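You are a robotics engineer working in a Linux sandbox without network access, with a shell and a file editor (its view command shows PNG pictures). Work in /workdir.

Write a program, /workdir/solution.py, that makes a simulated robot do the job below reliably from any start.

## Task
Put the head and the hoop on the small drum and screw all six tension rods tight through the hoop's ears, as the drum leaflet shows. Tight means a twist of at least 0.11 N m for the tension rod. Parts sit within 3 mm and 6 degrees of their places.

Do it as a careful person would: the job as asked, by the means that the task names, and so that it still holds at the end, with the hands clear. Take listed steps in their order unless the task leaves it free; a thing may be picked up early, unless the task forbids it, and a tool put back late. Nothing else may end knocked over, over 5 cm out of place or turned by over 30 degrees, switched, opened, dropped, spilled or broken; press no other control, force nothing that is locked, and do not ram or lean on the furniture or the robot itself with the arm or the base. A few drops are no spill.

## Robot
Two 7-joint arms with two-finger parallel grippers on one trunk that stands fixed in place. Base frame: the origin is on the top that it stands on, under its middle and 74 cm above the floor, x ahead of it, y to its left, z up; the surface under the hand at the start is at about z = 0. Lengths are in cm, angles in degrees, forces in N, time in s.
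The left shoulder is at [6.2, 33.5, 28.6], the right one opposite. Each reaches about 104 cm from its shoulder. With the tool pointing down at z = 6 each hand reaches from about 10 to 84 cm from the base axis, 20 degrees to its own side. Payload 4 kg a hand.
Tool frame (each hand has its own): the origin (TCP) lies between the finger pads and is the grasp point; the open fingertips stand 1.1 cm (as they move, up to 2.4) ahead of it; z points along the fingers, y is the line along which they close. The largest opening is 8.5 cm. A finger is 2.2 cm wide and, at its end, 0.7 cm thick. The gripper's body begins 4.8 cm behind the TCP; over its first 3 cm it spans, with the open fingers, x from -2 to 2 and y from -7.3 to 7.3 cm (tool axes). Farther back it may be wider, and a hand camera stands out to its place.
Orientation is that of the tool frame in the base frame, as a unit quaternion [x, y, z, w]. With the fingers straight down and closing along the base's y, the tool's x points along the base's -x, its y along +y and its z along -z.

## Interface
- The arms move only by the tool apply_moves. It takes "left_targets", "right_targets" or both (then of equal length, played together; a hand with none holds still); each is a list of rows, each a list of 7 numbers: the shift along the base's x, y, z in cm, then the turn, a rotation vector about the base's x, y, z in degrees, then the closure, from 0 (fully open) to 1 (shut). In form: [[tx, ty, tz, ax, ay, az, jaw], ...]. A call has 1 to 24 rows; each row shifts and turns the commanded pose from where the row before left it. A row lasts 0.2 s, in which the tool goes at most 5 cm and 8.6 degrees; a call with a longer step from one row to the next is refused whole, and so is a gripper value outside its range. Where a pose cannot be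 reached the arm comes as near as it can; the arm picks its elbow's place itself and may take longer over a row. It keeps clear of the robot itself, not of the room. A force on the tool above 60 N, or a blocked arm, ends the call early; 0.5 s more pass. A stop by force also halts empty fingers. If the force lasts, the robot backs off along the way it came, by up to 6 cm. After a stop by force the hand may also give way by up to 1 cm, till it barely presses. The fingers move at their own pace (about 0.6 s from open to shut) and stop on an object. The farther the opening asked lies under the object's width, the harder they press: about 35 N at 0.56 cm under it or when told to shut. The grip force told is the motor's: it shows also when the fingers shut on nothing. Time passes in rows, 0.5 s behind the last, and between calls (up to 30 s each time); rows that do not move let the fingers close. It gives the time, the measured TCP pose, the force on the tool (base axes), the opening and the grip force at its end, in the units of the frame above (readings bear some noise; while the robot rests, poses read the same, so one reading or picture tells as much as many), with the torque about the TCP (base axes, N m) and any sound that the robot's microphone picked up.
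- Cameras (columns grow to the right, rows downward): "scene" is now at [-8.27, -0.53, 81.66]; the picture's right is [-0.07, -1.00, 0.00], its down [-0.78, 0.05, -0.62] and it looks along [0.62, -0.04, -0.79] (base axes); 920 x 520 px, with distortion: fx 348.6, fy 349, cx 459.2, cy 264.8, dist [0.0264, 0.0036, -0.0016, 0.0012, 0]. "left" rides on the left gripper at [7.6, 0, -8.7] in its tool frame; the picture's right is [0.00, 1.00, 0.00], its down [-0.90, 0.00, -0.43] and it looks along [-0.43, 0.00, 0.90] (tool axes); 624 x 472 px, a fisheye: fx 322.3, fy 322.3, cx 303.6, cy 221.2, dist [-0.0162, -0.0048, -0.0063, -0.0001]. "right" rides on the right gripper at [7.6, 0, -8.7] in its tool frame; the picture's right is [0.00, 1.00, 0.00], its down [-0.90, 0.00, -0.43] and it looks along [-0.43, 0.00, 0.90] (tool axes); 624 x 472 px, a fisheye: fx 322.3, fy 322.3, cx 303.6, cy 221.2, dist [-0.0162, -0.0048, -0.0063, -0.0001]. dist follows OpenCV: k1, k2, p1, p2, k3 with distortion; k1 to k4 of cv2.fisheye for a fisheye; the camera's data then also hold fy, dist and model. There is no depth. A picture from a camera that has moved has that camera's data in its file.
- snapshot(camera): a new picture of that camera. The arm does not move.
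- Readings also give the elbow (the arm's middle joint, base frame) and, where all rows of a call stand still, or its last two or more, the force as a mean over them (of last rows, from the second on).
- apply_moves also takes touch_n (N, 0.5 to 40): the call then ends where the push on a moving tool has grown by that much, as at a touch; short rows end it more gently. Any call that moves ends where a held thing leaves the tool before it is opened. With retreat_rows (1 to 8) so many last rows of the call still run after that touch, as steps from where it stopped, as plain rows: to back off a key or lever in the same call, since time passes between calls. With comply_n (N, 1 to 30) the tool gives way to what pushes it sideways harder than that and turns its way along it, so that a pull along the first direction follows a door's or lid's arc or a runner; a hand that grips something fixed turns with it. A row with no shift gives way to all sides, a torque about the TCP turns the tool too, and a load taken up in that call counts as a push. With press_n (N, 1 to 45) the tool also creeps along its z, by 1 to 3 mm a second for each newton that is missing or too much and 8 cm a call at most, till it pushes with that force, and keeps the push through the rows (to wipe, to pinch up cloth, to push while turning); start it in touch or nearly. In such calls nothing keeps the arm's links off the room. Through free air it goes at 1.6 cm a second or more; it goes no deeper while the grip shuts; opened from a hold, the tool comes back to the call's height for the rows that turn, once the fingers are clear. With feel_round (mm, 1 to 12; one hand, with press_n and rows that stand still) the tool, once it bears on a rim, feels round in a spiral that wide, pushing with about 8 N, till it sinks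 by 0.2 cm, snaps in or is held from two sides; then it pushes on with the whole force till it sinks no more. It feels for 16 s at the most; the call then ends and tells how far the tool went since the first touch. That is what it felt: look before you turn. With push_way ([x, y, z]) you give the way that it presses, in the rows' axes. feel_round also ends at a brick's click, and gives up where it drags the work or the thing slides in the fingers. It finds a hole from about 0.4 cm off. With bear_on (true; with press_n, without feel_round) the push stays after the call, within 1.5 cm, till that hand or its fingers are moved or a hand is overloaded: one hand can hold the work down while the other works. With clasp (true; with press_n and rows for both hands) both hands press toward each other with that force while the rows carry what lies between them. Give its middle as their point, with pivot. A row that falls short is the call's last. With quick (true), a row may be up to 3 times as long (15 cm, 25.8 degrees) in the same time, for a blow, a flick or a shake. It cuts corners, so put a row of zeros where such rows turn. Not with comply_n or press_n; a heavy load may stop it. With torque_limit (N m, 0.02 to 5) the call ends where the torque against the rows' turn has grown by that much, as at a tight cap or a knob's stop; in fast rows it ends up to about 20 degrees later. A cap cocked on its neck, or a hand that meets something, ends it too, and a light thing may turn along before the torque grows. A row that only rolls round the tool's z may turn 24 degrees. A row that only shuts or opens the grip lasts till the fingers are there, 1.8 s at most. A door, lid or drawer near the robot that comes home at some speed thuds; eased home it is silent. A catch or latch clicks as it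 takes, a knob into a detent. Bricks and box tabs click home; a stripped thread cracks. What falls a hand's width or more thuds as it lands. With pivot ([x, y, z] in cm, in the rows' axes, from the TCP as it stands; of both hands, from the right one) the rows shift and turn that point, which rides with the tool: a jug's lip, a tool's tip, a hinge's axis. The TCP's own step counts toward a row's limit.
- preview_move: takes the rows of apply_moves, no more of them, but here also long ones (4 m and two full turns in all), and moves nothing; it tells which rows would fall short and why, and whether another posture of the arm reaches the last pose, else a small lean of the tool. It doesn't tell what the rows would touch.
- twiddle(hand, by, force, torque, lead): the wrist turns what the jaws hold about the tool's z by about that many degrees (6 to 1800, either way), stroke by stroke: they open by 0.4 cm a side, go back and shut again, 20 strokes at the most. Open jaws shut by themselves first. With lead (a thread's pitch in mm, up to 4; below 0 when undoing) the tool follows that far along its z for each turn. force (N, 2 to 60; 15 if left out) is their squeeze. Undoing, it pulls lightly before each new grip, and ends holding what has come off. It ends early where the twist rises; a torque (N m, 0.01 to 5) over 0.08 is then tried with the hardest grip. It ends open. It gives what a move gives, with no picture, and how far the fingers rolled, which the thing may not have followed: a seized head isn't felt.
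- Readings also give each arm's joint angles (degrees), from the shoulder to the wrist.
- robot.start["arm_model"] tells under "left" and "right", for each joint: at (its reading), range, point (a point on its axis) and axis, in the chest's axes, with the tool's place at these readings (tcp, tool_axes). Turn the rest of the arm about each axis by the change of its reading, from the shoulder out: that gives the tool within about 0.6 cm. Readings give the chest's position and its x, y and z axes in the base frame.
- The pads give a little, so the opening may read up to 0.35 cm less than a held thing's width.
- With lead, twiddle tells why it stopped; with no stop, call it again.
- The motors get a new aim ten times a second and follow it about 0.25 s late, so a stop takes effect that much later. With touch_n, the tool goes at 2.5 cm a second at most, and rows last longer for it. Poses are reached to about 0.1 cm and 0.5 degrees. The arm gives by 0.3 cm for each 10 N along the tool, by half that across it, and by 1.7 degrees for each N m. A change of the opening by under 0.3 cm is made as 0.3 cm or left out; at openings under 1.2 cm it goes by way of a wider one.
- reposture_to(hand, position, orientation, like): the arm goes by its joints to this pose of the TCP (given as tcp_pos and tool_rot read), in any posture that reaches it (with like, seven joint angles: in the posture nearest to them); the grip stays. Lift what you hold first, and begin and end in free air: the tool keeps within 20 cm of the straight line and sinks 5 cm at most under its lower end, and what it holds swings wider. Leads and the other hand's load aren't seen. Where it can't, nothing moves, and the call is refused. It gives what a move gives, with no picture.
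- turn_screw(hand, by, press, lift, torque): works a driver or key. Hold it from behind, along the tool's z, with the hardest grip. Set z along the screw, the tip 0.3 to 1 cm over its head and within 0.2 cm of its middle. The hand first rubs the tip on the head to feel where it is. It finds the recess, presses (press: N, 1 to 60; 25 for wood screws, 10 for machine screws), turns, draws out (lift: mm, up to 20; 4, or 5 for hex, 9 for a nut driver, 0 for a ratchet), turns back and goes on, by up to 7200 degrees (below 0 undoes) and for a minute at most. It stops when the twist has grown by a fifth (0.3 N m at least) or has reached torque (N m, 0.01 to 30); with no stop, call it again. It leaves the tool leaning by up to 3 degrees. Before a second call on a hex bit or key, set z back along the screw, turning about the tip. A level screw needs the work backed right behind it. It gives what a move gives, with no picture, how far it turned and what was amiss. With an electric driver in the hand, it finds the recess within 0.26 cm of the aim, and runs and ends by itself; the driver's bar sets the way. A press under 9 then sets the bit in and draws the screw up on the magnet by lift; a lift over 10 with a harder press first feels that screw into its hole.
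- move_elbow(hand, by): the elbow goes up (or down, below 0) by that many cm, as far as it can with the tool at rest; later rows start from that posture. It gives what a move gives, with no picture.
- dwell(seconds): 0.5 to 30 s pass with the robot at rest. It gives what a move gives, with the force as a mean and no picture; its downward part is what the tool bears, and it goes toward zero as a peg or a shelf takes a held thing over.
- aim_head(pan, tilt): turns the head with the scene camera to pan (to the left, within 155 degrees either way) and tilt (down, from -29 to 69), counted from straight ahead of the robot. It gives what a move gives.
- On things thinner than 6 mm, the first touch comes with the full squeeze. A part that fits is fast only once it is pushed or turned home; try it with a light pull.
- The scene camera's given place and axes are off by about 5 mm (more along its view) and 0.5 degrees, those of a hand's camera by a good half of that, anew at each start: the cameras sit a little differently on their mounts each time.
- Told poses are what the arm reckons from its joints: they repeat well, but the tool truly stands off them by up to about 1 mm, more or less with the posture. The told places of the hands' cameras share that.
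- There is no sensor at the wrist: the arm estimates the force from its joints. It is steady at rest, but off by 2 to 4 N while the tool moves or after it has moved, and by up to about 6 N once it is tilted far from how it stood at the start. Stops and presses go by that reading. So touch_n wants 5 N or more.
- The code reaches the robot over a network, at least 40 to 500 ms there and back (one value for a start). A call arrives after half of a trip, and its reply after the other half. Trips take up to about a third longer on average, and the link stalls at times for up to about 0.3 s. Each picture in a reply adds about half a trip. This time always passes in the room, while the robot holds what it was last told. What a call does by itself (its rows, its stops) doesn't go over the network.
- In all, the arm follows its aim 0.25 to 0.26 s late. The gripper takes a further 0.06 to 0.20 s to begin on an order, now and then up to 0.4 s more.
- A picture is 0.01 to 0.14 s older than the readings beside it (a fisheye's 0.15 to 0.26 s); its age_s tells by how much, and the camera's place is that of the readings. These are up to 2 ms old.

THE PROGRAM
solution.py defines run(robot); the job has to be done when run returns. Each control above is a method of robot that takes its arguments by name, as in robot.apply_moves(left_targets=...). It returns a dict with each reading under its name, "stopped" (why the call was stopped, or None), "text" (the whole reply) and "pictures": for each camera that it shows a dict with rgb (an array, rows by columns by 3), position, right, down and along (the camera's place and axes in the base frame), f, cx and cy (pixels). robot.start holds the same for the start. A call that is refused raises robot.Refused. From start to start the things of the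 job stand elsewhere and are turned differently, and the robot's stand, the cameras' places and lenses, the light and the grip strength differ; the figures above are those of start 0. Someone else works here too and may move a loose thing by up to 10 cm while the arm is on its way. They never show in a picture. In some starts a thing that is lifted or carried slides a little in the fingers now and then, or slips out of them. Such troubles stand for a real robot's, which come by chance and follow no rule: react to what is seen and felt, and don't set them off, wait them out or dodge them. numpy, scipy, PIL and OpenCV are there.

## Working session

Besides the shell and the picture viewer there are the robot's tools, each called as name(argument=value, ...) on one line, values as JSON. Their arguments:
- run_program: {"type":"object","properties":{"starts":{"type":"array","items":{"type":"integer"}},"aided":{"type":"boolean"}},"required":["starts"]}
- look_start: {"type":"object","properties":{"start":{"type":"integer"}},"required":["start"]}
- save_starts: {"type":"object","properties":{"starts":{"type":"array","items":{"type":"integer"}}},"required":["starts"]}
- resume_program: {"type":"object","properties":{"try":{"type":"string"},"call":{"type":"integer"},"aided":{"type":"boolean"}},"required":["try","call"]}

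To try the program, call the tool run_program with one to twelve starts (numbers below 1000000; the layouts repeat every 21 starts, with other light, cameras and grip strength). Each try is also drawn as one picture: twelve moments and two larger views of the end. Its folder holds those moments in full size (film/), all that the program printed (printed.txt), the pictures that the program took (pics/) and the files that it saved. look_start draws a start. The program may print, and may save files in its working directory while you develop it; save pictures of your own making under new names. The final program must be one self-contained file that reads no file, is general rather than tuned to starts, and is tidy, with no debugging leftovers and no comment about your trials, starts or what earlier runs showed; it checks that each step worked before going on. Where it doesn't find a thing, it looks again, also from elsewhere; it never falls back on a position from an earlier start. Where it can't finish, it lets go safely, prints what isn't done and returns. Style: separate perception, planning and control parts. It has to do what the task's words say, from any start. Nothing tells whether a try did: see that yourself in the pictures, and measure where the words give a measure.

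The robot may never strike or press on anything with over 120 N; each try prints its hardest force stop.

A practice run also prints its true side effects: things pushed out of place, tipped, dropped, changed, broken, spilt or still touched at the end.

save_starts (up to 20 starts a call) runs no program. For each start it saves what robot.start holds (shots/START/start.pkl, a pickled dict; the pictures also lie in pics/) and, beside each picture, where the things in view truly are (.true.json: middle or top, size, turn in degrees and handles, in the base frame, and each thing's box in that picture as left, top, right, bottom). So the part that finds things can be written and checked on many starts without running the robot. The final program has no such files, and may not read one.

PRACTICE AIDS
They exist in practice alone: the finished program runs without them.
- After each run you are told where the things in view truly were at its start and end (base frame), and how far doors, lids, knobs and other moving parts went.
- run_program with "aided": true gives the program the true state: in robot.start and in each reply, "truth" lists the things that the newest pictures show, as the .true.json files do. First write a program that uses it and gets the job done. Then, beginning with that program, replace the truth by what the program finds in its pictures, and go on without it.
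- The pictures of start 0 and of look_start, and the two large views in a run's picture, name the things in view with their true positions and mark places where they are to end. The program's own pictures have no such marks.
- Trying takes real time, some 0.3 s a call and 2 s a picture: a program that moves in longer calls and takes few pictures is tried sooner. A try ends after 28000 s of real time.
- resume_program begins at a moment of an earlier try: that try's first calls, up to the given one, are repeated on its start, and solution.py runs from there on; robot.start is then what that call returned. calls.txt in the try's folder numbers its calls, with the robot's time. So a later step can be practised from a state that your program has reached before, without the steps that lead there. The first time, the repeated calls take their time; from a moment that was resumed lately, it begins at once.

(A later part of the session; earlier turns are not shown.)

```bash
cd /workdir && cat dev/ctl.py dev/aided1.py
```

```text
import numpy as np, pickle, cv2, time
from scipy.spatial.transform import Rotation
SIDES = ('left', 'right')
SIGN = {'left': 1.0, 'right': -1.0}
DOWN = Rotation.from_quat([0, 1, 0, 0])
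CAMERA_IN_TOOL = np.array([7.6, 0.0, -8.7])
def unit(a): return np.array([np.cos(np.radians(a)), np.sin(np.radians(a)), 0.0])
def wrap(a, period=360.0): return (a + period / 2) % period - period / 2
LOG = open('log.txt', 'a', buffering=1)
def log(*a): print(*a, file=LOG)
def say(*a): print(*a); log(*a)
class Pose:
    def __init__(s, pos, yaw, lean=0.0, opening=8.5):
        s.pos, s.yaw, s.lean, s.opening = np.array(pos, float), float(yaw), float(lean), float(opening)
    @property
    def rot(s): return Rotation.from_euler('ZY', [s.yaw, s.lean], degrees=True) * DOWN
    def but(s, shift=(0, 0, 0), z=None, **k):
        d = dict(pos=s.pos, yaw=s.yaw, lean=s.lean, opening=s.opening); d.update(k)
        p = Pose(**d); p.pos += shift
        if z is not None: p.pos[2] = z
        return p
    def toward(s, o, t):
        return Pose(s.pos + t * (o.pos - s.pos), s.yaw + t * (o.yaw - s.yaw), s.lean + t * (o.lean - s.lean), o.opening)
class Hands:
    def __init__(s, robot, yaws=None):
        s.robot = robot; s.reading = robot.start; s.aim = {}; s.rot = {}; s.pos = {}; s.count = 0; s.truth = []
        for h in SIDES:
            s.aim[h] = Pose([0, 0, 0], (yaws or {}).get(h, 0), 0, min(8.5, robot.start[h + '_gripper_width'])); s.sync(h)
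    def sync(s, h):
        r = Rotation.from_quat(s.reading[h + '_tool_rot']); y, l, _ = (r * DOWN.inv()).as_euler('ZYX', degrees=True)
        a = s.aim[h]; s.aim[h] = Pose(s.reading[h + '_tcp_pos'], a.yaw + wrap(y - a.yaw), l, a.opening); s.rot[h] = r; s.pos[h] = s.aim[h].pos
    def move(s, *legs, step=4.0, turn=8.0, **opt):
        rows = {h: [] for leg in legs for h in leg}
        for leg in legs:
            n = 1
            for h, p in leg.items():
                a = s.aim[h]; n = max(n, np.linalg.norm(p.pos - a.pos) / step, np.hypot(p.yaw - a.yaw, p.lean - a.lean) / turn)
            n = int(np.ceil(n - 1e-6))
            for h in rows:
                a = s.aim[h]; p = leg.get(h, a)
                for i in range(1, n + 1):
                    q = a.toward(p, i / n)
                    d = np.round(q.pos - s.pos[h], 2); w = np.round((q.rot * s.rot[h].inv()).as_rotvec(degrees=True), 2)
                    if q.lean == a.lean and turn > 8.5: d[:] = 0; w[:2] = 0
                    rows[h].append([*d.tolist(), *w.tolist(), 1 - p.opening / 8.5]); s.rot[h] = Rotation.from_rotvec(w, degrees=True) * s.rot[h]; s.pos[h] = s.pos[h] + d
                s.aim[h] = p
        total = len(next(iter(rows.values())))
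        for i in range(0, total, 24):
            s.reading = s.robot.apply_moves(**{h + '_targets': r[i:i + 24] for h, r in rows.items()}, **opt)
            if s.reading['stopped']:
                log('STOP', s.reading['stopped'])
                for h in rows: s.sync(h)
                break
        for h in rows:
            e = np.linalg.norm(s.aim[h].pos - s.reading[h + '_tcp_pos'])
            if e > 0.3: log('SHORT', h, s.aim[h].pos.round(2), s.reading[h + '_tcp_pos'])
        return s.reading['stopped']
    def show(s, h, tag=''):
        l = s.reading
        log('t', l['time_s'], tag, h, 'aim', s.aim[h].pos.round(2), round(s.aim[h].yaw, 1), 'pos', l[h + '_tcp_pos'], 'F', l[h + '_force'], 'T', l[h + '_ft_torque'], 'w', l[h + '_gripper_width'], 'J', l[h + '_joint angles'], 'E', l[h + '_elbow'])
    def posture(s, h, p):
        az = -SIGN[h] * np.degrees(np.arctan2(p.pos[1] - SIGN[h] * 33.5, p.pos[0] - 6.2))
        s.reading = s.robot.reposture_to(hand=h, position=p.pos.tolist(), orientation=p.rot.as_quat().tolist(), like=[az, 28, 0, 78, 0, 75, 180 - az - SIGN[h] * p.yaw])
        s.aim[h] = p.but(opening=s.aim[h].opening); s.sync(h)
    def elbow(s, h, by=25):
        try: s.reading = s.robot.move_elbow(hand=h, by=by)
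        except s.robot.Refused as e: print('refused', e)
    def snap(s, c, name):
        r = s.robot.snapshot(camera=c)
        d = dict(r['pictures'][c]); d['truth'] = r.get('truth'); d['reply'] = {k: v for k, v in r.items() if k not in ('pictures', 'truth')}; d['cam'] = c
        s.count += 1
        pickle.dump(d, open('%03d_%s_%s.pkl' % (s.count, name, c), 'wb'))
        s.note(d['truth'], name)
        return d
    def note(s, tr, name=''):
        for t in tr or []:
            old = [o for o in s.truth if o['name'] == t['name']]
            if 'rod' in t['name']:
                old = [o for o in old if np.linalg.norm(np.subtract(o['centre'], t['centre'])) < 2]
                if not old and name: log('   NEWROD', name, t['centre'], t.get('yaw'), t.get('tilt'))
            if old:
                if np.linalg.norm(np.subtract(old[0]['centre'], t['centre'])) > 0.25 or abs(wrap(old[0].get('yaw', 0) - t.get('yaw', 0))) > 1.5:
                    log('   MOVED', name, t['name'], old[0]['centre'], '->', t['centre'], t.get('yaw'), t.get('tilt'))
                s.truth.remove(old[0])
            s.truth.append(t)
    def true(s, name):
        t = [t for t in s.truth if name in t['name']]
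        return t if name == 'rod' else t[0]
def look_pose(target, yaw, height, ahead=8.0, lean=0.0, opening=8.5):
    p = Pose([0, 0, 0], yaw, lean, opening)
    cam = np.array(target, float) + [0, 0, height] - unit(yaw) * height * np.tan(np.radians(ahead - lean))
    return p.but(pos=cam - p.rot.apply(CAMERA_IN_TOOL))

def cradle(c, bottom, gap, lean=20.0, opening=5.0, depth=1.2):
    out = {}
    for h in SIDES:
        p = Pose([0, 0, 0], SIGN[h] * 90, lean, opening)
        touch = np.array([c[0], c[1] + SIGN[h] * (np.sqrt(8.25 ** 2 - (opening / 2) ** 2) + gap), bottom])
        out[h] = p.but(pos=touch - p.rot.apply([1.1, 0, 2.05 - depth]))
    return out
def run(robot):
    H = Hands(robot); H.note(robot.start['truth'])
    def ctr(n): return np.array(H.true(n)['centre'], float)
    def rep(tag, n):
        t = H.true(n); (log if tag=='placed' else say)(tag, n, t['centre'], t.get('yaw'), t.get('tilt'))
    c = ctr('shell'); c[2] = 9.5
    park = {h: Pose([c[0] + 3, c[1] + SIGN[h] * 24, 29], SIGN[h] * 180) for h in SIDES}
    for h in SIDES: H.posture(h, park[h]); H.show(h, 'park')
    for h in SIDES: H.snap(h, 'park')
    for h in ('left', 'right'):
        for yaw, ht in ((270, 20), (170, 28), (70, 22)):
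            c = ctr('shell'); c[2] = 9.5
            H.move({h: look_pose(c, SIGN[h] * yaw, ht, ahead=11)}); H.show(h, 'cal'); H.snap(h, 'cal')
        if h == 'left': H.move({h: park[h].but(yaw=90)})
    # head
    for k in range(3):
        hd = ctr('head'); up = cradle(hd, hd[2] - 0.7 + 7, 1.5)
        H.move({h: p.but(z=max(p.pos[2], 19)) for h, p in up.items()}, up)
        for h in SIDES: H.snap(h, 'headup'); H.show(h, 'headup')
        if np.linalg.norm(ctr('head') - hd) < 0.3: break
        rep('DISTURBED', 'head')
    zb = hd[2] - 0.7
    H.move(cradle(hd, zb, 1.5), step=2.5)
    for h in SIDES: H.snap(h, 'headat')
    H.move(cradle(hd, zb, 0.3), step=0.6); H.move(cradle(hd, zb, -0.3), step=0.15)
    for h in SIDES: H.show(h, 'squeeze')
    H.move(cradle(hd, zb + 1, -0.3), step=0.3); H.move(cradle(hd, 13, -0.3), step=1.0)
    for h in SIDES: H.snap(h, 'headlift'); H.show(h, 'lift')
    H.snap('scene', 'headlift')
    off = ctr('head') - [hd[0], hd[1], 13.7]; (say if np.linalg.norm(off)>0.3 else log)('head in hand', off.round(2), H.true('head').get('tilt'))
    c = ctr('shell')
    H.move(cradle(c - off, 13, -0.3), step=1.2)
    for h in SIDES: H.snap(h, 'headover'); H.show(h, 'over')
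    H.snap('scene', 'headover')
    off = ctr('head') - [c[0] - off[0], c[1] - off[1], 13.7]; (say if np.linalg.norm(off)>0.3 else log)('head in hand', off.round(2), H.true('head').get('tilt'))
    if np.linalg.norm(off) > 3: return
    c = ctr('shell') - off
    H.move(cradle(c, 10.2 - off[2], -0.3), step=0.8); H.move(cradle(c, 8.3 - off[2], -0.3), step=0.2)
    for h in SIDES: H.snap(h, 'headon'); H.show(h, 'on')
    H.move(cradle(c, 8.3 - off[2], 1.5), step=0.4); H.move(cradle(c, 15, 1.5), step=2)
    for h in SIDES: H.snap(h, 'headoff')
    c = ctr('shell'); c[2] = 9.5
    H.move({'right': park['right'], 'left': H.aim['left'].but(z=22)}); H.move({'left': look_pose(c, 90, 22, ahead=11)}); H.snap('left', 'headcheck')
    rep('placed', 'head'); rep('placed', 'shell')
    # hoop
    h = 'left'
    for k in range(3):
        hp = ctr('hoop')
        H.move({h: look_pose(hp + [0, 0, 1], 90, 23, ahead=11)}); H.snap(h, 'hooplook')
        hp = ctr('hoop'); ph = wrap(H.true('hoop')['yaw'] - 90, 60)
        grip = Pose(hp + 8.0 * unit(180 + ph), 90 + ph, 0, 3).but(z=4.4)
        H.move({h: grip.but(z=8)}); H.snap(h, 'hoopup')
        if np.linalg.norm(ctr('hoop') - hp) < 0.3: break
        rep('DISTURBED', 'hoop')
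    H.move({h: grip}, step=1.5); grip = grip.but(opening=0); H.move({h: grip}); H.show(h, 'pinch')
    st = H.move({h: grip.but(z=16.5)}, step=1.5); H.snap(h, 'hooplift'); H.show(h, 'lift')
    def inhand(): return (H.aim[h].rot.inv().apply(ctr('hoop') - H.reading[h + '_tcp_pos'])).round(2), H.true('hoop')['yaw'] - H.aim[h].yaw, H.true('hoop').get('tilt')
    (say if st or abs(inhand()[0][2]-2.55)>0.3 else log)('hoop in hand', st, *inhand())
    c = ctr('shell'); ph = wrap(H.true('shell')['yaw'] - 90, 60)
    over = Pose(c + 8.0 * unit(180 + ph), 90 + ph, 0, 0).but(z=16.5)
    st = H.move({h: over}, step=2); H.snap(h, 'hoopover'); (say if st or abs(inhand()[0][2]-2.55)>0.3 else log)('hoop in hand', st, *inhand())
    d = ctr('head') - ctr('hoop'); d[2] = 0
    if np.linalg.norm(d) > 3 or ctr('hoop')[2] < 12: return
    st = H.move({h: over.but(shift=d, z=13.7)}, step=1); H.snap(h, 'hoopnear'); (say if st or abs(inhand()[0][2]-2.55)>0.3 else log)('hoop in hand', st, *inhand())
    H.move({h: H.aim[h].but(z=12.4)}, step=0.25); H.show(h, 'hoopon'); H.snap(h, 'hoopon')
    H.move({h: H.aim[h].but(opening=3)}); H.move({h: H.aim[h].but(z=20)}, step=2)
    c[2] = 9.5; H.move({h: look_pose(c, 120, 22, ahead=11)}); H.snap(h, 'hoopcheck')
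    for n in ('hoop', 'head', 'shell'): rep('placed', n)
    H.move({h: park[h]})
    # rods
    for h, phi in (('left', 90), ('right', -90), ('left', 30), ('right', -150), ('left', 150), ('right', -30)):
        sg = SIGN[h]
        H.snap(h, 'rack')
        def racked(): return sorted([t for t in H.true('rod') if t['centre'][2] < 6 and sg * (t['centre'][1] - c[1]) > 10 and t in seen], key=lambda t: sg * t['centre'][1])
        seen = H.truth[-len(pickle.load(open('%03d_rack_%s.pkl' % (H.count, h), 'rb'))['truth']):]
        if not racked(): say('no rod'); continue
        r = np.array(racked()[0]['centre'], float)
        H.move({h: look_pose([r[0], r[1], 7.9], sg * 180, 14, ahead=15, opening=3)}); tr = H.snap(h, 'rodlook')['truth']
        def near(tr, p): return min([t for t in tr if 'rod' in t['name']], key=lambda t: np.linalg.norm(np.array(t['centre']) - p))
        t = near(tr, r)
        if np.linalg.norm(np.array(t['centre']) - r) > 0.3: say('DISTURBED rod', r, t['centre'], t.get('tilt'))
        r = np.array(t['centre'], float)
        g = Pose([r[0], r[1], 8.5], sg * 180, 0, 3)
        H.move({h: g.but(z=11.5)}, step=2); t = near(H.snap(h, 'rodup')['truth'], r)
        if np.linalg.norm(np.array(t['centre']) - r) > 0.3: say('DISTURBED rod', r, t['centre'], t.get('tilt'))
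        H.move({h: g}, step=1.5); g = g.but(opening=0); H.move({h: g}); H.show(h, 'rodgrip'); H.snap(h, 'rodgrip')
        st = H.move({h: g.but(z=12.5)}, step=1.0); st = st or H.move({h: g.but(z=20)}, step=3)
        first = []
        def rodin(tag, st):
            tr = H.snap(h, tag)['truth']; p = np.array(H.reading[h + '_tcp_pos'])
            t = near(tr, p - [0, 0, 3.8]); o = H.aim[h].rot.inv().apply(np.array(t['centre']) - p)
            odd = st or np.linalg.norm(o - (first[-1] if first else [0, 0, 3.9])) > 0.3 or t.get('tilt', 0) > 1; first.append(o)
            (say if odd else log)('rod in hand', tag, h, phi, st, o.round(2), t.get('tilt'), t['centre'], H.reading[h + '_gripper_width']); return o
        if np.linalg.norm(rodin('rodlift', st)) > 6: H.move({h: park[h].but(opening=0)}); H.snap(h, 'lost'); H.move({h: park[h]}); continue
        c = ctr('shell'); ph = phi + wrap(H.true('shell')['yaw'] - 90, 60)
        lug = c + 9.3 * unit(ph); yaw = sg * np.clip(180 + sg * ph, 210, 240)
        at = Pose(lug, yaw, 0, 0); side = 1 if np.dot(unit(yaw + 90), unit(ph + sg)) > 0 else -1
        st = H.move({h: at.but(shift=-4 * unit(yaw) + 6 * side * unit(yaw + 90), z=20)}); o = rodin('drumlook', st)
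        if np.linalg.norm(o) > 6: H.move({h: park[h].but(opening=0)}); H.snap(h, 'lost'); H.move({h: park[h]}); continue
        c = ctr('shell'); lug = c + 9.3 * unit(ph); ear = ctr('hoop') + 9.3 * unit(phi + wrap(H.true('hoop')['yaw'] - 90, 60))
        z0 = 3.25 + o[2]
        st = H.move({h: at.but(pos=ear, z=19)}, {h: at.but(pos=ear, z=10.0 + z0)}, step=2); o = rodin('earlook', st)
        if np.linalg.norm(o) > 6: H.move({h: at.but(z=25)}); H.snap(h, 'lost'); H.move({h: park[h]}); continue
        st = H.move({h: at.but(pos=ear, z=8.7 + z0)}, {h: at.but(pos=lug, z=7.8 + z0)}, {h: at.but(pos=lug, z=6.4 + z0)}, step=0.3, touch_n=6); H.show(h, 'in'); z = H.reading[h + '_tcp_pos'][2]
        t = near(H.snap(h, 'rodin')['truth'], lug + [0, 0, 5])
        if t['foot_top_z'][0] > 7.05: say('insert failed', h, phi, z, t['centre'], lug.round(2), ear.round(2)); H.move({h: H.aim[h].but(z=20)}); return
        p = at.but(pos=lug, z=z); end = max(yaw - 180, 50 if h == 'left' else -280)
        H.move({h: p})
        for k in range(2):
            H.move({h: p}, {h: p.but(yaw=end)}, turn=12, torque_limit=0.35); H.show(h, 'stroke')
            H.move({h: H.aim[h].but(opening=3.8)}); p = p.but(yaw=end + 180)
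            if k == 0: H.move({h: p.but(opening=3.8)}, turn=12); H.snap(h, 'stroke')
        H.move({h: H.aim[h].but(z=21)}); t = near(H.snap(h, 'rodout')['truth'], lug + [0, 0, 5])
        (say if t['foot_top_z'][0] > 6.85 else log)('rod', h, phi, 'z', z, t['centre'], t.get('foot_top_z'), t.get('tilt'), 'shell', H.true('shell')['centre'], H.true('shell')['yaw'], 'E', np.round(H.reading[h + '_elbow']))
        H.move({h: park[h]})
    c[2] = 9.5; H.move({'left': look_pose(c, 180, 24, ahead=11)}); H.snap('left', 'final'); H.move({'left': park['left']})
```

```bash
cd /workdir && cat dev/lab.py dev/t12.py dev/t7.py; ls runs runs/014_start3 | head -150; head -c 2500 runs/014_start3/log.txt
```

```text
import pickle,glob,os,sys,json,time
exec(open('/workdir/src/p0_head.py').read()); exec(open('/workdir/dev/dims.py').read()); exec(open('/workdir/src/p1_see.py').read())
if os.path.exists('/workdir/src/p2_find.py'): exec(open('/workdir/src/p2_find.py').read())
def rebuild():
    global SHELL,HEAD,HOOP,ROD,FINGERS
    FINGERS=finger_shape()
    SHELL,HEAD,HOOP,ROD=shell_shape(),head_shape(),hoop_shape(),rod_shape()
rebuild()
np.set_printoptions(precision=2,suppress=True,linewidth=200)
OPEN=dict(headup=5,headat=5,headlift=5,headover=5,headon=5,headoff=5,hoopup=3,rodlook=3,rodup=3,hooplift=.36,hoopover=.36,hoopnear=.36,hoopon=.36,rodgrip=.8,rodlift=.8,drumlook=.8,earlook=.8,rodin=.8,stroke=3.8,rodout=3.8)
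def load(f,mounts=None,bare=False):
    d=pickle.load(open(f,'rb')); v=View(d,d['cam'],None if bare else d.get('opening',OPEN.get(f.split('_')[-2],8.5)),np.zeros(6) if mounts is None else mounts[d['cam']]); v.truth=d['truth']; v.name=f; v.raw=d['rgb']; v.reply=d['reply']; return v
def files(run,pat): return sorted(glob.glob(f'{run}/*_{pat}.pkl'))
def tparts(v):
    out={'rods':[]}
    for t in v.truth:
        c=np.array(t['centre'],float); n=t['name']
        if 'shell' in n: out['shell']=Part(SHELL,[c[0],c[1],9.5],wrap(t['yaw'],60))
        elif 'head' in n: out['head']=Part(HEAD,c+[0,0,0.7])
        elif 'hoop' in n: out['hoop']=Part(HOOP,c+[0,0,1.0],wrap(t['yaw'],60))
        elif 'rod' in n: out['rods'].append(Part(ROD,c-[0,0,3.3],t['yaw']))
    return out
def draw(v,parts,box=None,sc=3,scene=None):
    x0,y0,x1,y1=box or (0,0,624,472)
    im=cv2.resize(v.raw[y0:y1,x0:x1,::-1],None,fx=sc,fy=sc,interpolation=cv2.INTER_CUBIC)
    cl=cv2.resize(v.clear[y0:y1,x0:x1],None,fx=sc,fy=sc); im[(cl>0.3)&(cl<0.7)]=(255,255,0)
    for p in parts:
        P,T,tags=p.edges(v,scene or parts)
        if not len(P): continue
        px,n=trace(v,p.to_base(P),T@p.axes().T); off,c=v.edge_offsets(px,n,1.0)
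        for u,o,k in zip(px,off,c):
            q=((u-[x0,y0]+0.5)*sc-0.5); cv2.circle(im,(int(round(q[0]*4)),int(round(q[1]*4))),4,(0,200,0) if abs(o)<0.9 and k>8 else (0,0,255),-1,cv2.LINE_AA,2)
    cv2.putText(im,v.name.split('start')[-1][:-4],(3,12),0,0.45,(0,255,255),1)
    return im
def sheet(ims,cols,f='/workdir/dev/v.png'):
    ims=list(ims)
    while len(ims)%cols: ims.append(np.zeros_like(ims[0]))
    cv2.imwrite(f,np.vstack([np.hstack(ims[i:i+cols]) for i in range(0,len(ims),cols)]))
RUNS=sorted(glob.glob('/workdir/runs/014_*'))
MF=[0.2,0.2,0.25,0.3,0.3,0.3]
import re
def calib(run):
    m={h:np.zeros(6) for h in SIDES}; S=[]; F=[]
    L=[np.array(eval(re.search(r'pos (\[.*?\])',l).group(1))) for l in open(run+'/log.txt') if ' cal ' in l]
    for f,p in zip(files(run,'cal_*'),L):
        v=load(f,m); v.told_place+=p-v.tcp; v.tcp=p
        sh=follow(v,tparts(v)['shell'],[1,1,1.2,2,.5,.5]); S.append((v,sh))
        b=load(f,m,bare=True); fi=follow(b,Part(FINGERS,b.tcp,rest=b.tool.as_matrix()),[.9,.9,1.2,1,.5,.5]); F.append((b,fi))
    sh=calibrate(S,F)
    return m,S,F,sh
def allmounts():
    f='/workdir/dev/mounts.pkl'
    if os.path.exists(f): return pickle.load(open(f,'rb'))
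    M={run:calib(run)[0] for run in RUNS}
    pickle.dump(M,open(f,'wb')); return M
def fitdims(items,maker,keys,prior=(.08,.08,.08,.3,.2,.2),reach=1.5,rounds=4):
    """items: (view, part, scene). Gauss-Newton on circle dims with per-view pose offsets."""
    anchors=[p.pose.copy() for v,p,s in items]
    for it in range(rounds):
        base=maker(); N=np.eye(len(keys))*1.0; b=np.zeros(len(keys)); var={}
        for k in keys:
            D[k]+=1e-4; sh=maker(); D[k]-=1e-4
            if len(sh.points)!=len(base.points): D[k]-=1e-4; sh=maker(); D[k]+=1e-4; var[k]=-(sh.points-base.points)/1e-4
            else: var[k]=(sh.points-base.points)/1e-4
        lookup={tuple(p.round(6)):i for i,p in enumerate(base.points)}; keep=[]; stat={}
        for (v,p,scene),a in zip(items,anchors):
            p.shape=base; P,T,tags=p.edges(v,scene); idx=np.array([lookup.get(tuple(q.round(6)),-1) for q in P]); ok=idx>=0
            P,T,tags,idx=P[ok],T[ok],tags[ok],idx[ok]
            if len(P)<10: keep.append(None); continue
            px,n=trace(v,p.to_base(P),T@p.axes().T); off,c=v.edge_offsets(px,n,reach); w=np.clip(c/25,0,1)/(1+(off/(0.6*reach))**2)**2
            Jp=np.stack([((v.project(p.to_base(P,p.pose+0.01*np.eye(6)[k]))-px)*n).sum(1)/0.01*prior[k] for k in range(6)],1)
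            Jd=np.stack([((v.project(p.to_base(P+0.01*var[k][idx]))-px)*n).sum(1)/0.01 for k in keys],1)
            w=w*0.3
            A=np.eye(6)+Jp.T@(Jp*w[:,None]); B=Jp.T@(Jd*w[:,None]); g=Jp.T@(off*w)-(p.pose-a)/np.maximum(prior,1e-9)
            N+=Jd.T@(Jd*w[:,None])-B.T@np.linalg.solve(A,B); b+=Jd.T@(off*w)-B.T@np.linalg.solve(A,g); keep.append((A,B,g))
            for t in set(tags): stat.setdefault(t,[]).append(np.c_[off,c][tags==t])
        d=np.linalg.solve(N,b)
        for k,x in zip(keys,d): D[k]+=x
        for (v,p,s),kk in zip(items,keep):
            if kk: p.pose+=np.linalg.solve(kk[0],kk[2]-kk[1]@d)*prior
        if it>=rounds-2: print({k:round(float(D[k]),3) for k in keys})
    for t,s in stat.items():
        s=np.vstack(s); print(' ',t,len(s),'found',np.mean((abs(s[:,0])<.9)&(s[:,1]>8)).round(2),'mad',np.median(abs(s[:,0])).round(2),'contrast',np.median(s[:,1]).round())
    print(' pose offsets mean',np.mean([p.pose-a for (v,p,s),a in zip(items,anchors)],0),'std',np.std([p.pose-a for (v,p,s),a in zip(items,anchors)],0))
    rebuild()
exec(open('/workdir/dev/lab.py').read())
M=allmounts(); E=[]; H=[]; L=[]; rng=np.random.default_rng(1)
for ri,run in enumerate(RUNS):
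  for k in range(6):
    row=[]
    for tag in ('rodlift','drumlook','earlook'):
        f=files(run,tag+'_*')[k]; v=load(f,M[run]); T=tparts(v)
        g=Part(ROD,v.tcp+v.tool.apply([0,0,7.1]),rest=v.tool.as_matrix()@np.diag([-1,1,-1]))
        p=follow(v,g,[.15,.15,.7,0,0,0]); row+=[*v.tool.inv().apply(p.place-v.tcp),p.found('shank'),p.found('collar'),p.found('end','gleam')]
        if tag!='rodlift':
            g=T['hoop'].copy(); g.pose[:2]+=rng.uniform(-.3,.3,2); g.pose[3]+=rng.uniform(-2,2)
            h=follow(v,g,[.5,.5,0,3,0,0],[p,T['head']]); a=min(range(0,360,60),key=lambda a:gap(h.to_base(9.3*unit(a)),v.tcp+4*unit(bearing(v.tcp-v.place))*(tag=='drumlook')))
            e=h.to_base(9.3*unit(a))-T['hoop'].to_base(9.3*unit(a))
            H.append([tag=='earlook',*e[:2],h.yaw-T['hoop'].yaw,h.found('top','top_in'),h.found('ear','eye')])
            if tag=='drumlook':
                g=Part(SHELL,[*h.place[:2],9.5],h.yaw); s=follow(v,g,[.2,.2,0,1.5,0,0],[p,T['head'],h])
                ts=T['shell']; ts.pose[3]=h.yaw+wrap(ts.yaw-h.yaw,60)
                d=s.to_base(9.3*unit(a))-h.to_base(9.3*unit(a)); td=ts.to_base(9.3*unit(a))-T['hoop'].to_base(9.3*unit(a))
                L.append([*d[:2],*td[:2],s.found('lug','bore'),s.match.get('bore',(0,0))[0]])
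    E.append(row)
    if np.ptp(row[2::6])>0.15 or abs(row[2]-7.1)>0.25: print(run[-7:],k,np.round(row,2))
E=np.array(E); print('mean',E.mean(0)); print('std',E.std(0)); print('min',E.min(0)); print('d',(E[:,6:9]-E[:,:3]).std(0),(E[:,12:15]-E[:,6:9]).std(0))
H=np.array(H,float)
for t in (0,1): x=H[H[:,0]==t,1:]; print('hoop',t,x.mean(0),x.std(0),np.abs(x).max(0),x.min(0))
L=np.array(L); print('lug-ear meas/true std',L.std(0),'err',(L[:,:2]-L[:,2:4]).std(0),np.abs(L[:,:2]-L[:,2:4]).max(0),'max true',np.hypot(*L[:,2:4].T).max(),np.sort(L[:,4])[:8])
exec(open('/workdir/dev/lab.py').read())
data=[]
for run in RUNS:
    m,S,F,sh=calib(run)
    data.append((m,S,F,[f.pose.copy() for v,f in S+F],{h:m[h].copy() for h in m}))
# poses were fitted with zero mounts
def trial(off):
    ms=[];res=[]
    for m,S,F,_,_ in data:
        for h in m: m[h][:]=0
        keep=[v.tcp.copy() for v,f in F]
        for v,f in F: v.tcp=v.tcp+v.tool.apply(off)
        sh=calibrate(S,F)
        for (v,f),k in zip(F,keep): v.tcp=k
        ms+=[m[h].copy() for h in m]
        for v,f in S:
            p=refine(v,sh.copy(),[.5,.5,.5,1,0,0],reaches=(2.5,1.5,1)); res.append(np.r_[v.tool.inv().apply(p.place-sh.place),v.place[2]])
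    res=np.array(res)
    print(off,'mean',np.mean(ms,0),'std',np.std(ms,0),'res',res[:,:3].std(0).round(3).tolist(),'mean',res[:,:3].mean(0).round(3).tolist(),'slope',np.polyfit(res[:,3],res[:,0],1)[0].round(4))
for off in ([0,0,0],[.1,0,0],[.2,0,0],[.1,0,-.1],[.2,0,-.1],[.2,0,-.2]): trial(np.array(off,float))
runs:
002_start0
003_start0
004_start0
005_start0
006_start0
007_start0
008_start0
009_start0
010_start0
011_start1
011_start2
011_start3
011_start4
011_start5
011_start6
012_start1
012_start2
012_start4
012_start6
013_start1
014_start10
014_start11
014_start12
014_start13
014_start14
014_start15
014_start17
014_start3
014_start5
014_start7
014_start8
014_start9

runs/014_start3:
001_park_left.pkl
002_park_right.pkl
003_cal_left.pkl
004_cal_left.pkl
005_cal_left.pkl
006_cal_right.pkl
007_cal_right.pkl
008_cal_right.pkl
009_headup_left.pkl
010_headup_right.pkl
011_headat_left.pkl
012_headat_right.pkl
013_headlift_left.pkl
014_headlift_right.pkl
015_headlift_scene.pkl
016_headover_left.pkl
017_headover_right.pkl
018_headover_scene.pkl
019_headon_left.pkl
020_headon_right.pkl
021_headoff_left.pkl
022_headoff_right.pkl
023_headcheck_left.pkl
024_hooplook_left.pkl
025_hoopup_left.pkl
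026_hooplift_left.pkl
027_hoopover_left.pkl
028_hoopnear_left.pkl
029_hoopon_left.pkl
030_hoopcheck_left.pkl
031_rack_left.pkl
032_rodlook_left.pkl
033_rodup_left.pkl
034_rodgrip_left.pkl
035_rodlift_left.pkl
036_drumlook_left.pkl
037_earlook_left.pkl
038_rodin_left.pkl
039_stroke_left.pkl
040_rodout_left.pkl
041_rack_right.pkl
042_rodlook_right.pkl
043_rodup_right.pkl
044_rodgrip_right.pkl
045_rodlift_right.pkl
046_drumlook_right.pkl
047_earlook_right.pkl
048_rodin_right.pkl
049_stroke_right.pkl
050_rodout_right.pkl
051_rack_left.pkl
052_rodlook_left.pkl
053_rodup_left.pkl
054_rodgrip_left.pkl
055_rodlift_left.pkl
056_drumlook_left.pkl
057_earlook_left.pkl
058_rodin_left.pkl
059_stroke_left.pkl
060_rodout_left.pkl
061_rack_right.pkl
062_rodlook_right.pkl
063_rodup_right.pkl
064_rodgrip_right.pkl
065_rodlift_right.pkl
066_drumlook_right.pkl
067_earlook_right.pkl
068_rodin_right.pkl
069_stroke_right.pkl
070_rodout_right.pkl
071_rack_left.pkl
072_rodlook_left.pkl
073_rodup_left.pkl
074_rodgrip_left.pkl
075_rodlift_left.pkl
076_drumlook_left.pkl
077_earlook_left.pkl
078_rodin_left.pkl
079_stroke_left.pkl
080_rodout_left.pkl
081_rack_right.pkl
082_rodlook_right.pkl
083_rodup_right.pkl
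084_rodgrip_right.pkl
085_rodlift_right.pkl
086_drumlook_right.pkl
087_earlook_right.pkl
088_rodin_right.pkl
089_stroke_right.pkl
090_rodout_right.pkl
091_final_left.pkl
calls.txt
film
film.png
log.txt
pics
printed.txt
solution.py
t 8.0 park left aim [53.03 32.52 28.93] 180.2 pos [53.03, 32.52, 28.93] F [3.6, -2.6, 0.0] T [0.49, 0.52, 0.29] w 8.52 J [-1.5, 23.3, -2.9, 80.2, 1.2, 76.7, -1.7] E [22.61, 33.99, 67.21]
t 17.0 park right aim [ 53.   -15.47  28.98] -180.0 pos [53.0, -15.47, 28.98] F [-1.1, 0.9, -0.9] T [0.01, -0.12, -0.27] w 8.52 J [22.4, 27.3, 3.4, 73.8, -1.6, 79.0, -19.0] E [24.09, -26.1, 66.0]
t 20.6 cal left aim [50.    4.79 20.8 ] 270.0 pos [49.95, 4.73, 20.81] F [1.7, -2.5, 0.5] T [0.31, 0.28, 0.37] w 8.52 J [40.3, 33.6, 12.7, 79.0, -7.2, 68.4, -116.7] E [24.18, 18.31, 63.51]
t 24.1 cal left aim [47.88  8.87 28.8 ] 170.0 pos [47.86, 8.85, 28.88] F [3.2, -1.5, -0.7] T [0.15, 0.58, 0.18] w 8.52 J [23.7, 25.2, -9.8, 77.9, 4.3, 77.0, -23.0] E [22.51, 26.39, 66.68]
t 27.5 cal left aim [51.14 11.62 22.8 ] 70.0 pos [51.1, 11.6, 22.85] F [2.4, -2.5, 2.0] T [0.29, 0.41, 0.2] w 8.52 J [5.7, 33.5, -33.0, 81.0, 18.5, 70.9, 69.9] E [28.89, 31.4, 63.9]
t 32.7 cal right aim [50.   12.21 20.8 ] -270.0 pos [49.97, 12.14, 20.79] F [-0.8, 0.8, 0.0] T [-0.17, -0.07, -0.08] w 8.52 J [53.3, 49.8, 20.8, 49.1, -16.0, 83.4, -127.6] E [25.68, -7.39, 55.63]
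t 36.2 cal right aim [47.88  8.13 28.8 ] -170.0 pos [47.89, 8.13, 28.9] F [-0.4, 0.9, -0.5] T [0.0, 0.18, -0.16] w 8.52 J [44.4, 40.3, 0.2, 51.3, -0.1, 88.3, -34.2] E [25.8, -14.39, 60.7]
t 39.6 cal right aim [51.14  5.38 22.8 ] -70.0 pos [51.13, 5.37, 22.75] F [-0.1, 1.6, -0.5] T [-0.24, -0.03, 0.02] w 8.52 J [31.0, 44.3, -21.3, 57.8, 15.1, 80.4, 60.9] E [31.29, -18.41, 58.91]
t 43.2 headup left aim [47.   -6.31 11.22] 90.0 pos [46.94, -6.37, 11.28] F [1.7, -1.3, 0.9] T [0.32, 0.28, 0.2] w 5.04 J [16.3, 43.4, -30.5, 91.9, 7.1, 36.4, 47.7] E [33.7, 25.52, 59.41]
t 43.2 headup right aim [ 47.   -27.69  11.22] -90.0 pos [46.98, -27.73, 11.24] F [-1.2, -1.2, -1.3] T [0.29, -0.08, -0.16] w 5.0 J [-26.6, 34.0, -27.2, 109.6, -8.1, 40.8, 99.5] E [26.62, -44.0, 63.6]
t 47.9 squeeze left aim [47.   -8.11  4.22] 90.0 pos [46.96, -7.93, 4.26] F [1.5, 3.6, 0.0] T [-0.05, 0.34, 0.13] w 5.04 J [20.0, 50.7, -27.2, 92.3, 9.2, 28.3, 46.6] E [36.59, 22.49, 55.51]
t 47.9 squeeze right aim [ 47.   -25.89   4.22] -90.0 pos [47.01, -26.12, 4.2] F [-0.3, -4.8, -0.7] T [0.21, 0.1, -0.01] w 5.04 J [-22.8, 42.6, -25.4, 112.8, -6.3, 28.6, 98.7] E [31.8, -44.49, 59.78]
   MOVED headlift drum head [47.0, -17.0, 4.5] -> [47.0, -17.0, 13.7] 90.0 1
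t 51.7 lift left aim [47.   -8.11 13.42] 90.0 pos [46.97, -7.97, 13.36] F [2.7, 5.5, -2.2] T [-0.22, 0.41, 0.0] w 5.04 J [18.
```

```bash
cd /workdir && cat start0/pics/000_left.json; ls start0 start0/pics; cat start0/pics/000_scene.true.json 2>/dev/null | head -c 3000; ls shots/0 shots/0/pics
```

```text
{"position": [28.5, 10.71, 45.57], "right": [-0.0009, 1.0, 0.0016], "down": [0.9027, 0.0002, 0.4304], "along": [0.4304, 0.0018, -0.9027], "f": 322.3, "cx": 303.6, "cy": 221.2, "fy": 322.3, "dist": [-0.0162, -0.0048, -0.0063, -0.0001], "model": "fisheye", "age_s": 0.223}start0:
pics

start0/pics:
000_left.json
000_left.png
000_right.json
000_right.png
000_scene.json
000_scene.png
shots/0:
pics
start.pkl

shots/0/pics:
000_left.json
000_left.png
000_left.true.json
000_right.json
000_right.png
000_right.true.json
000_scene.json
000_scene.png
000_scene.true.json
```

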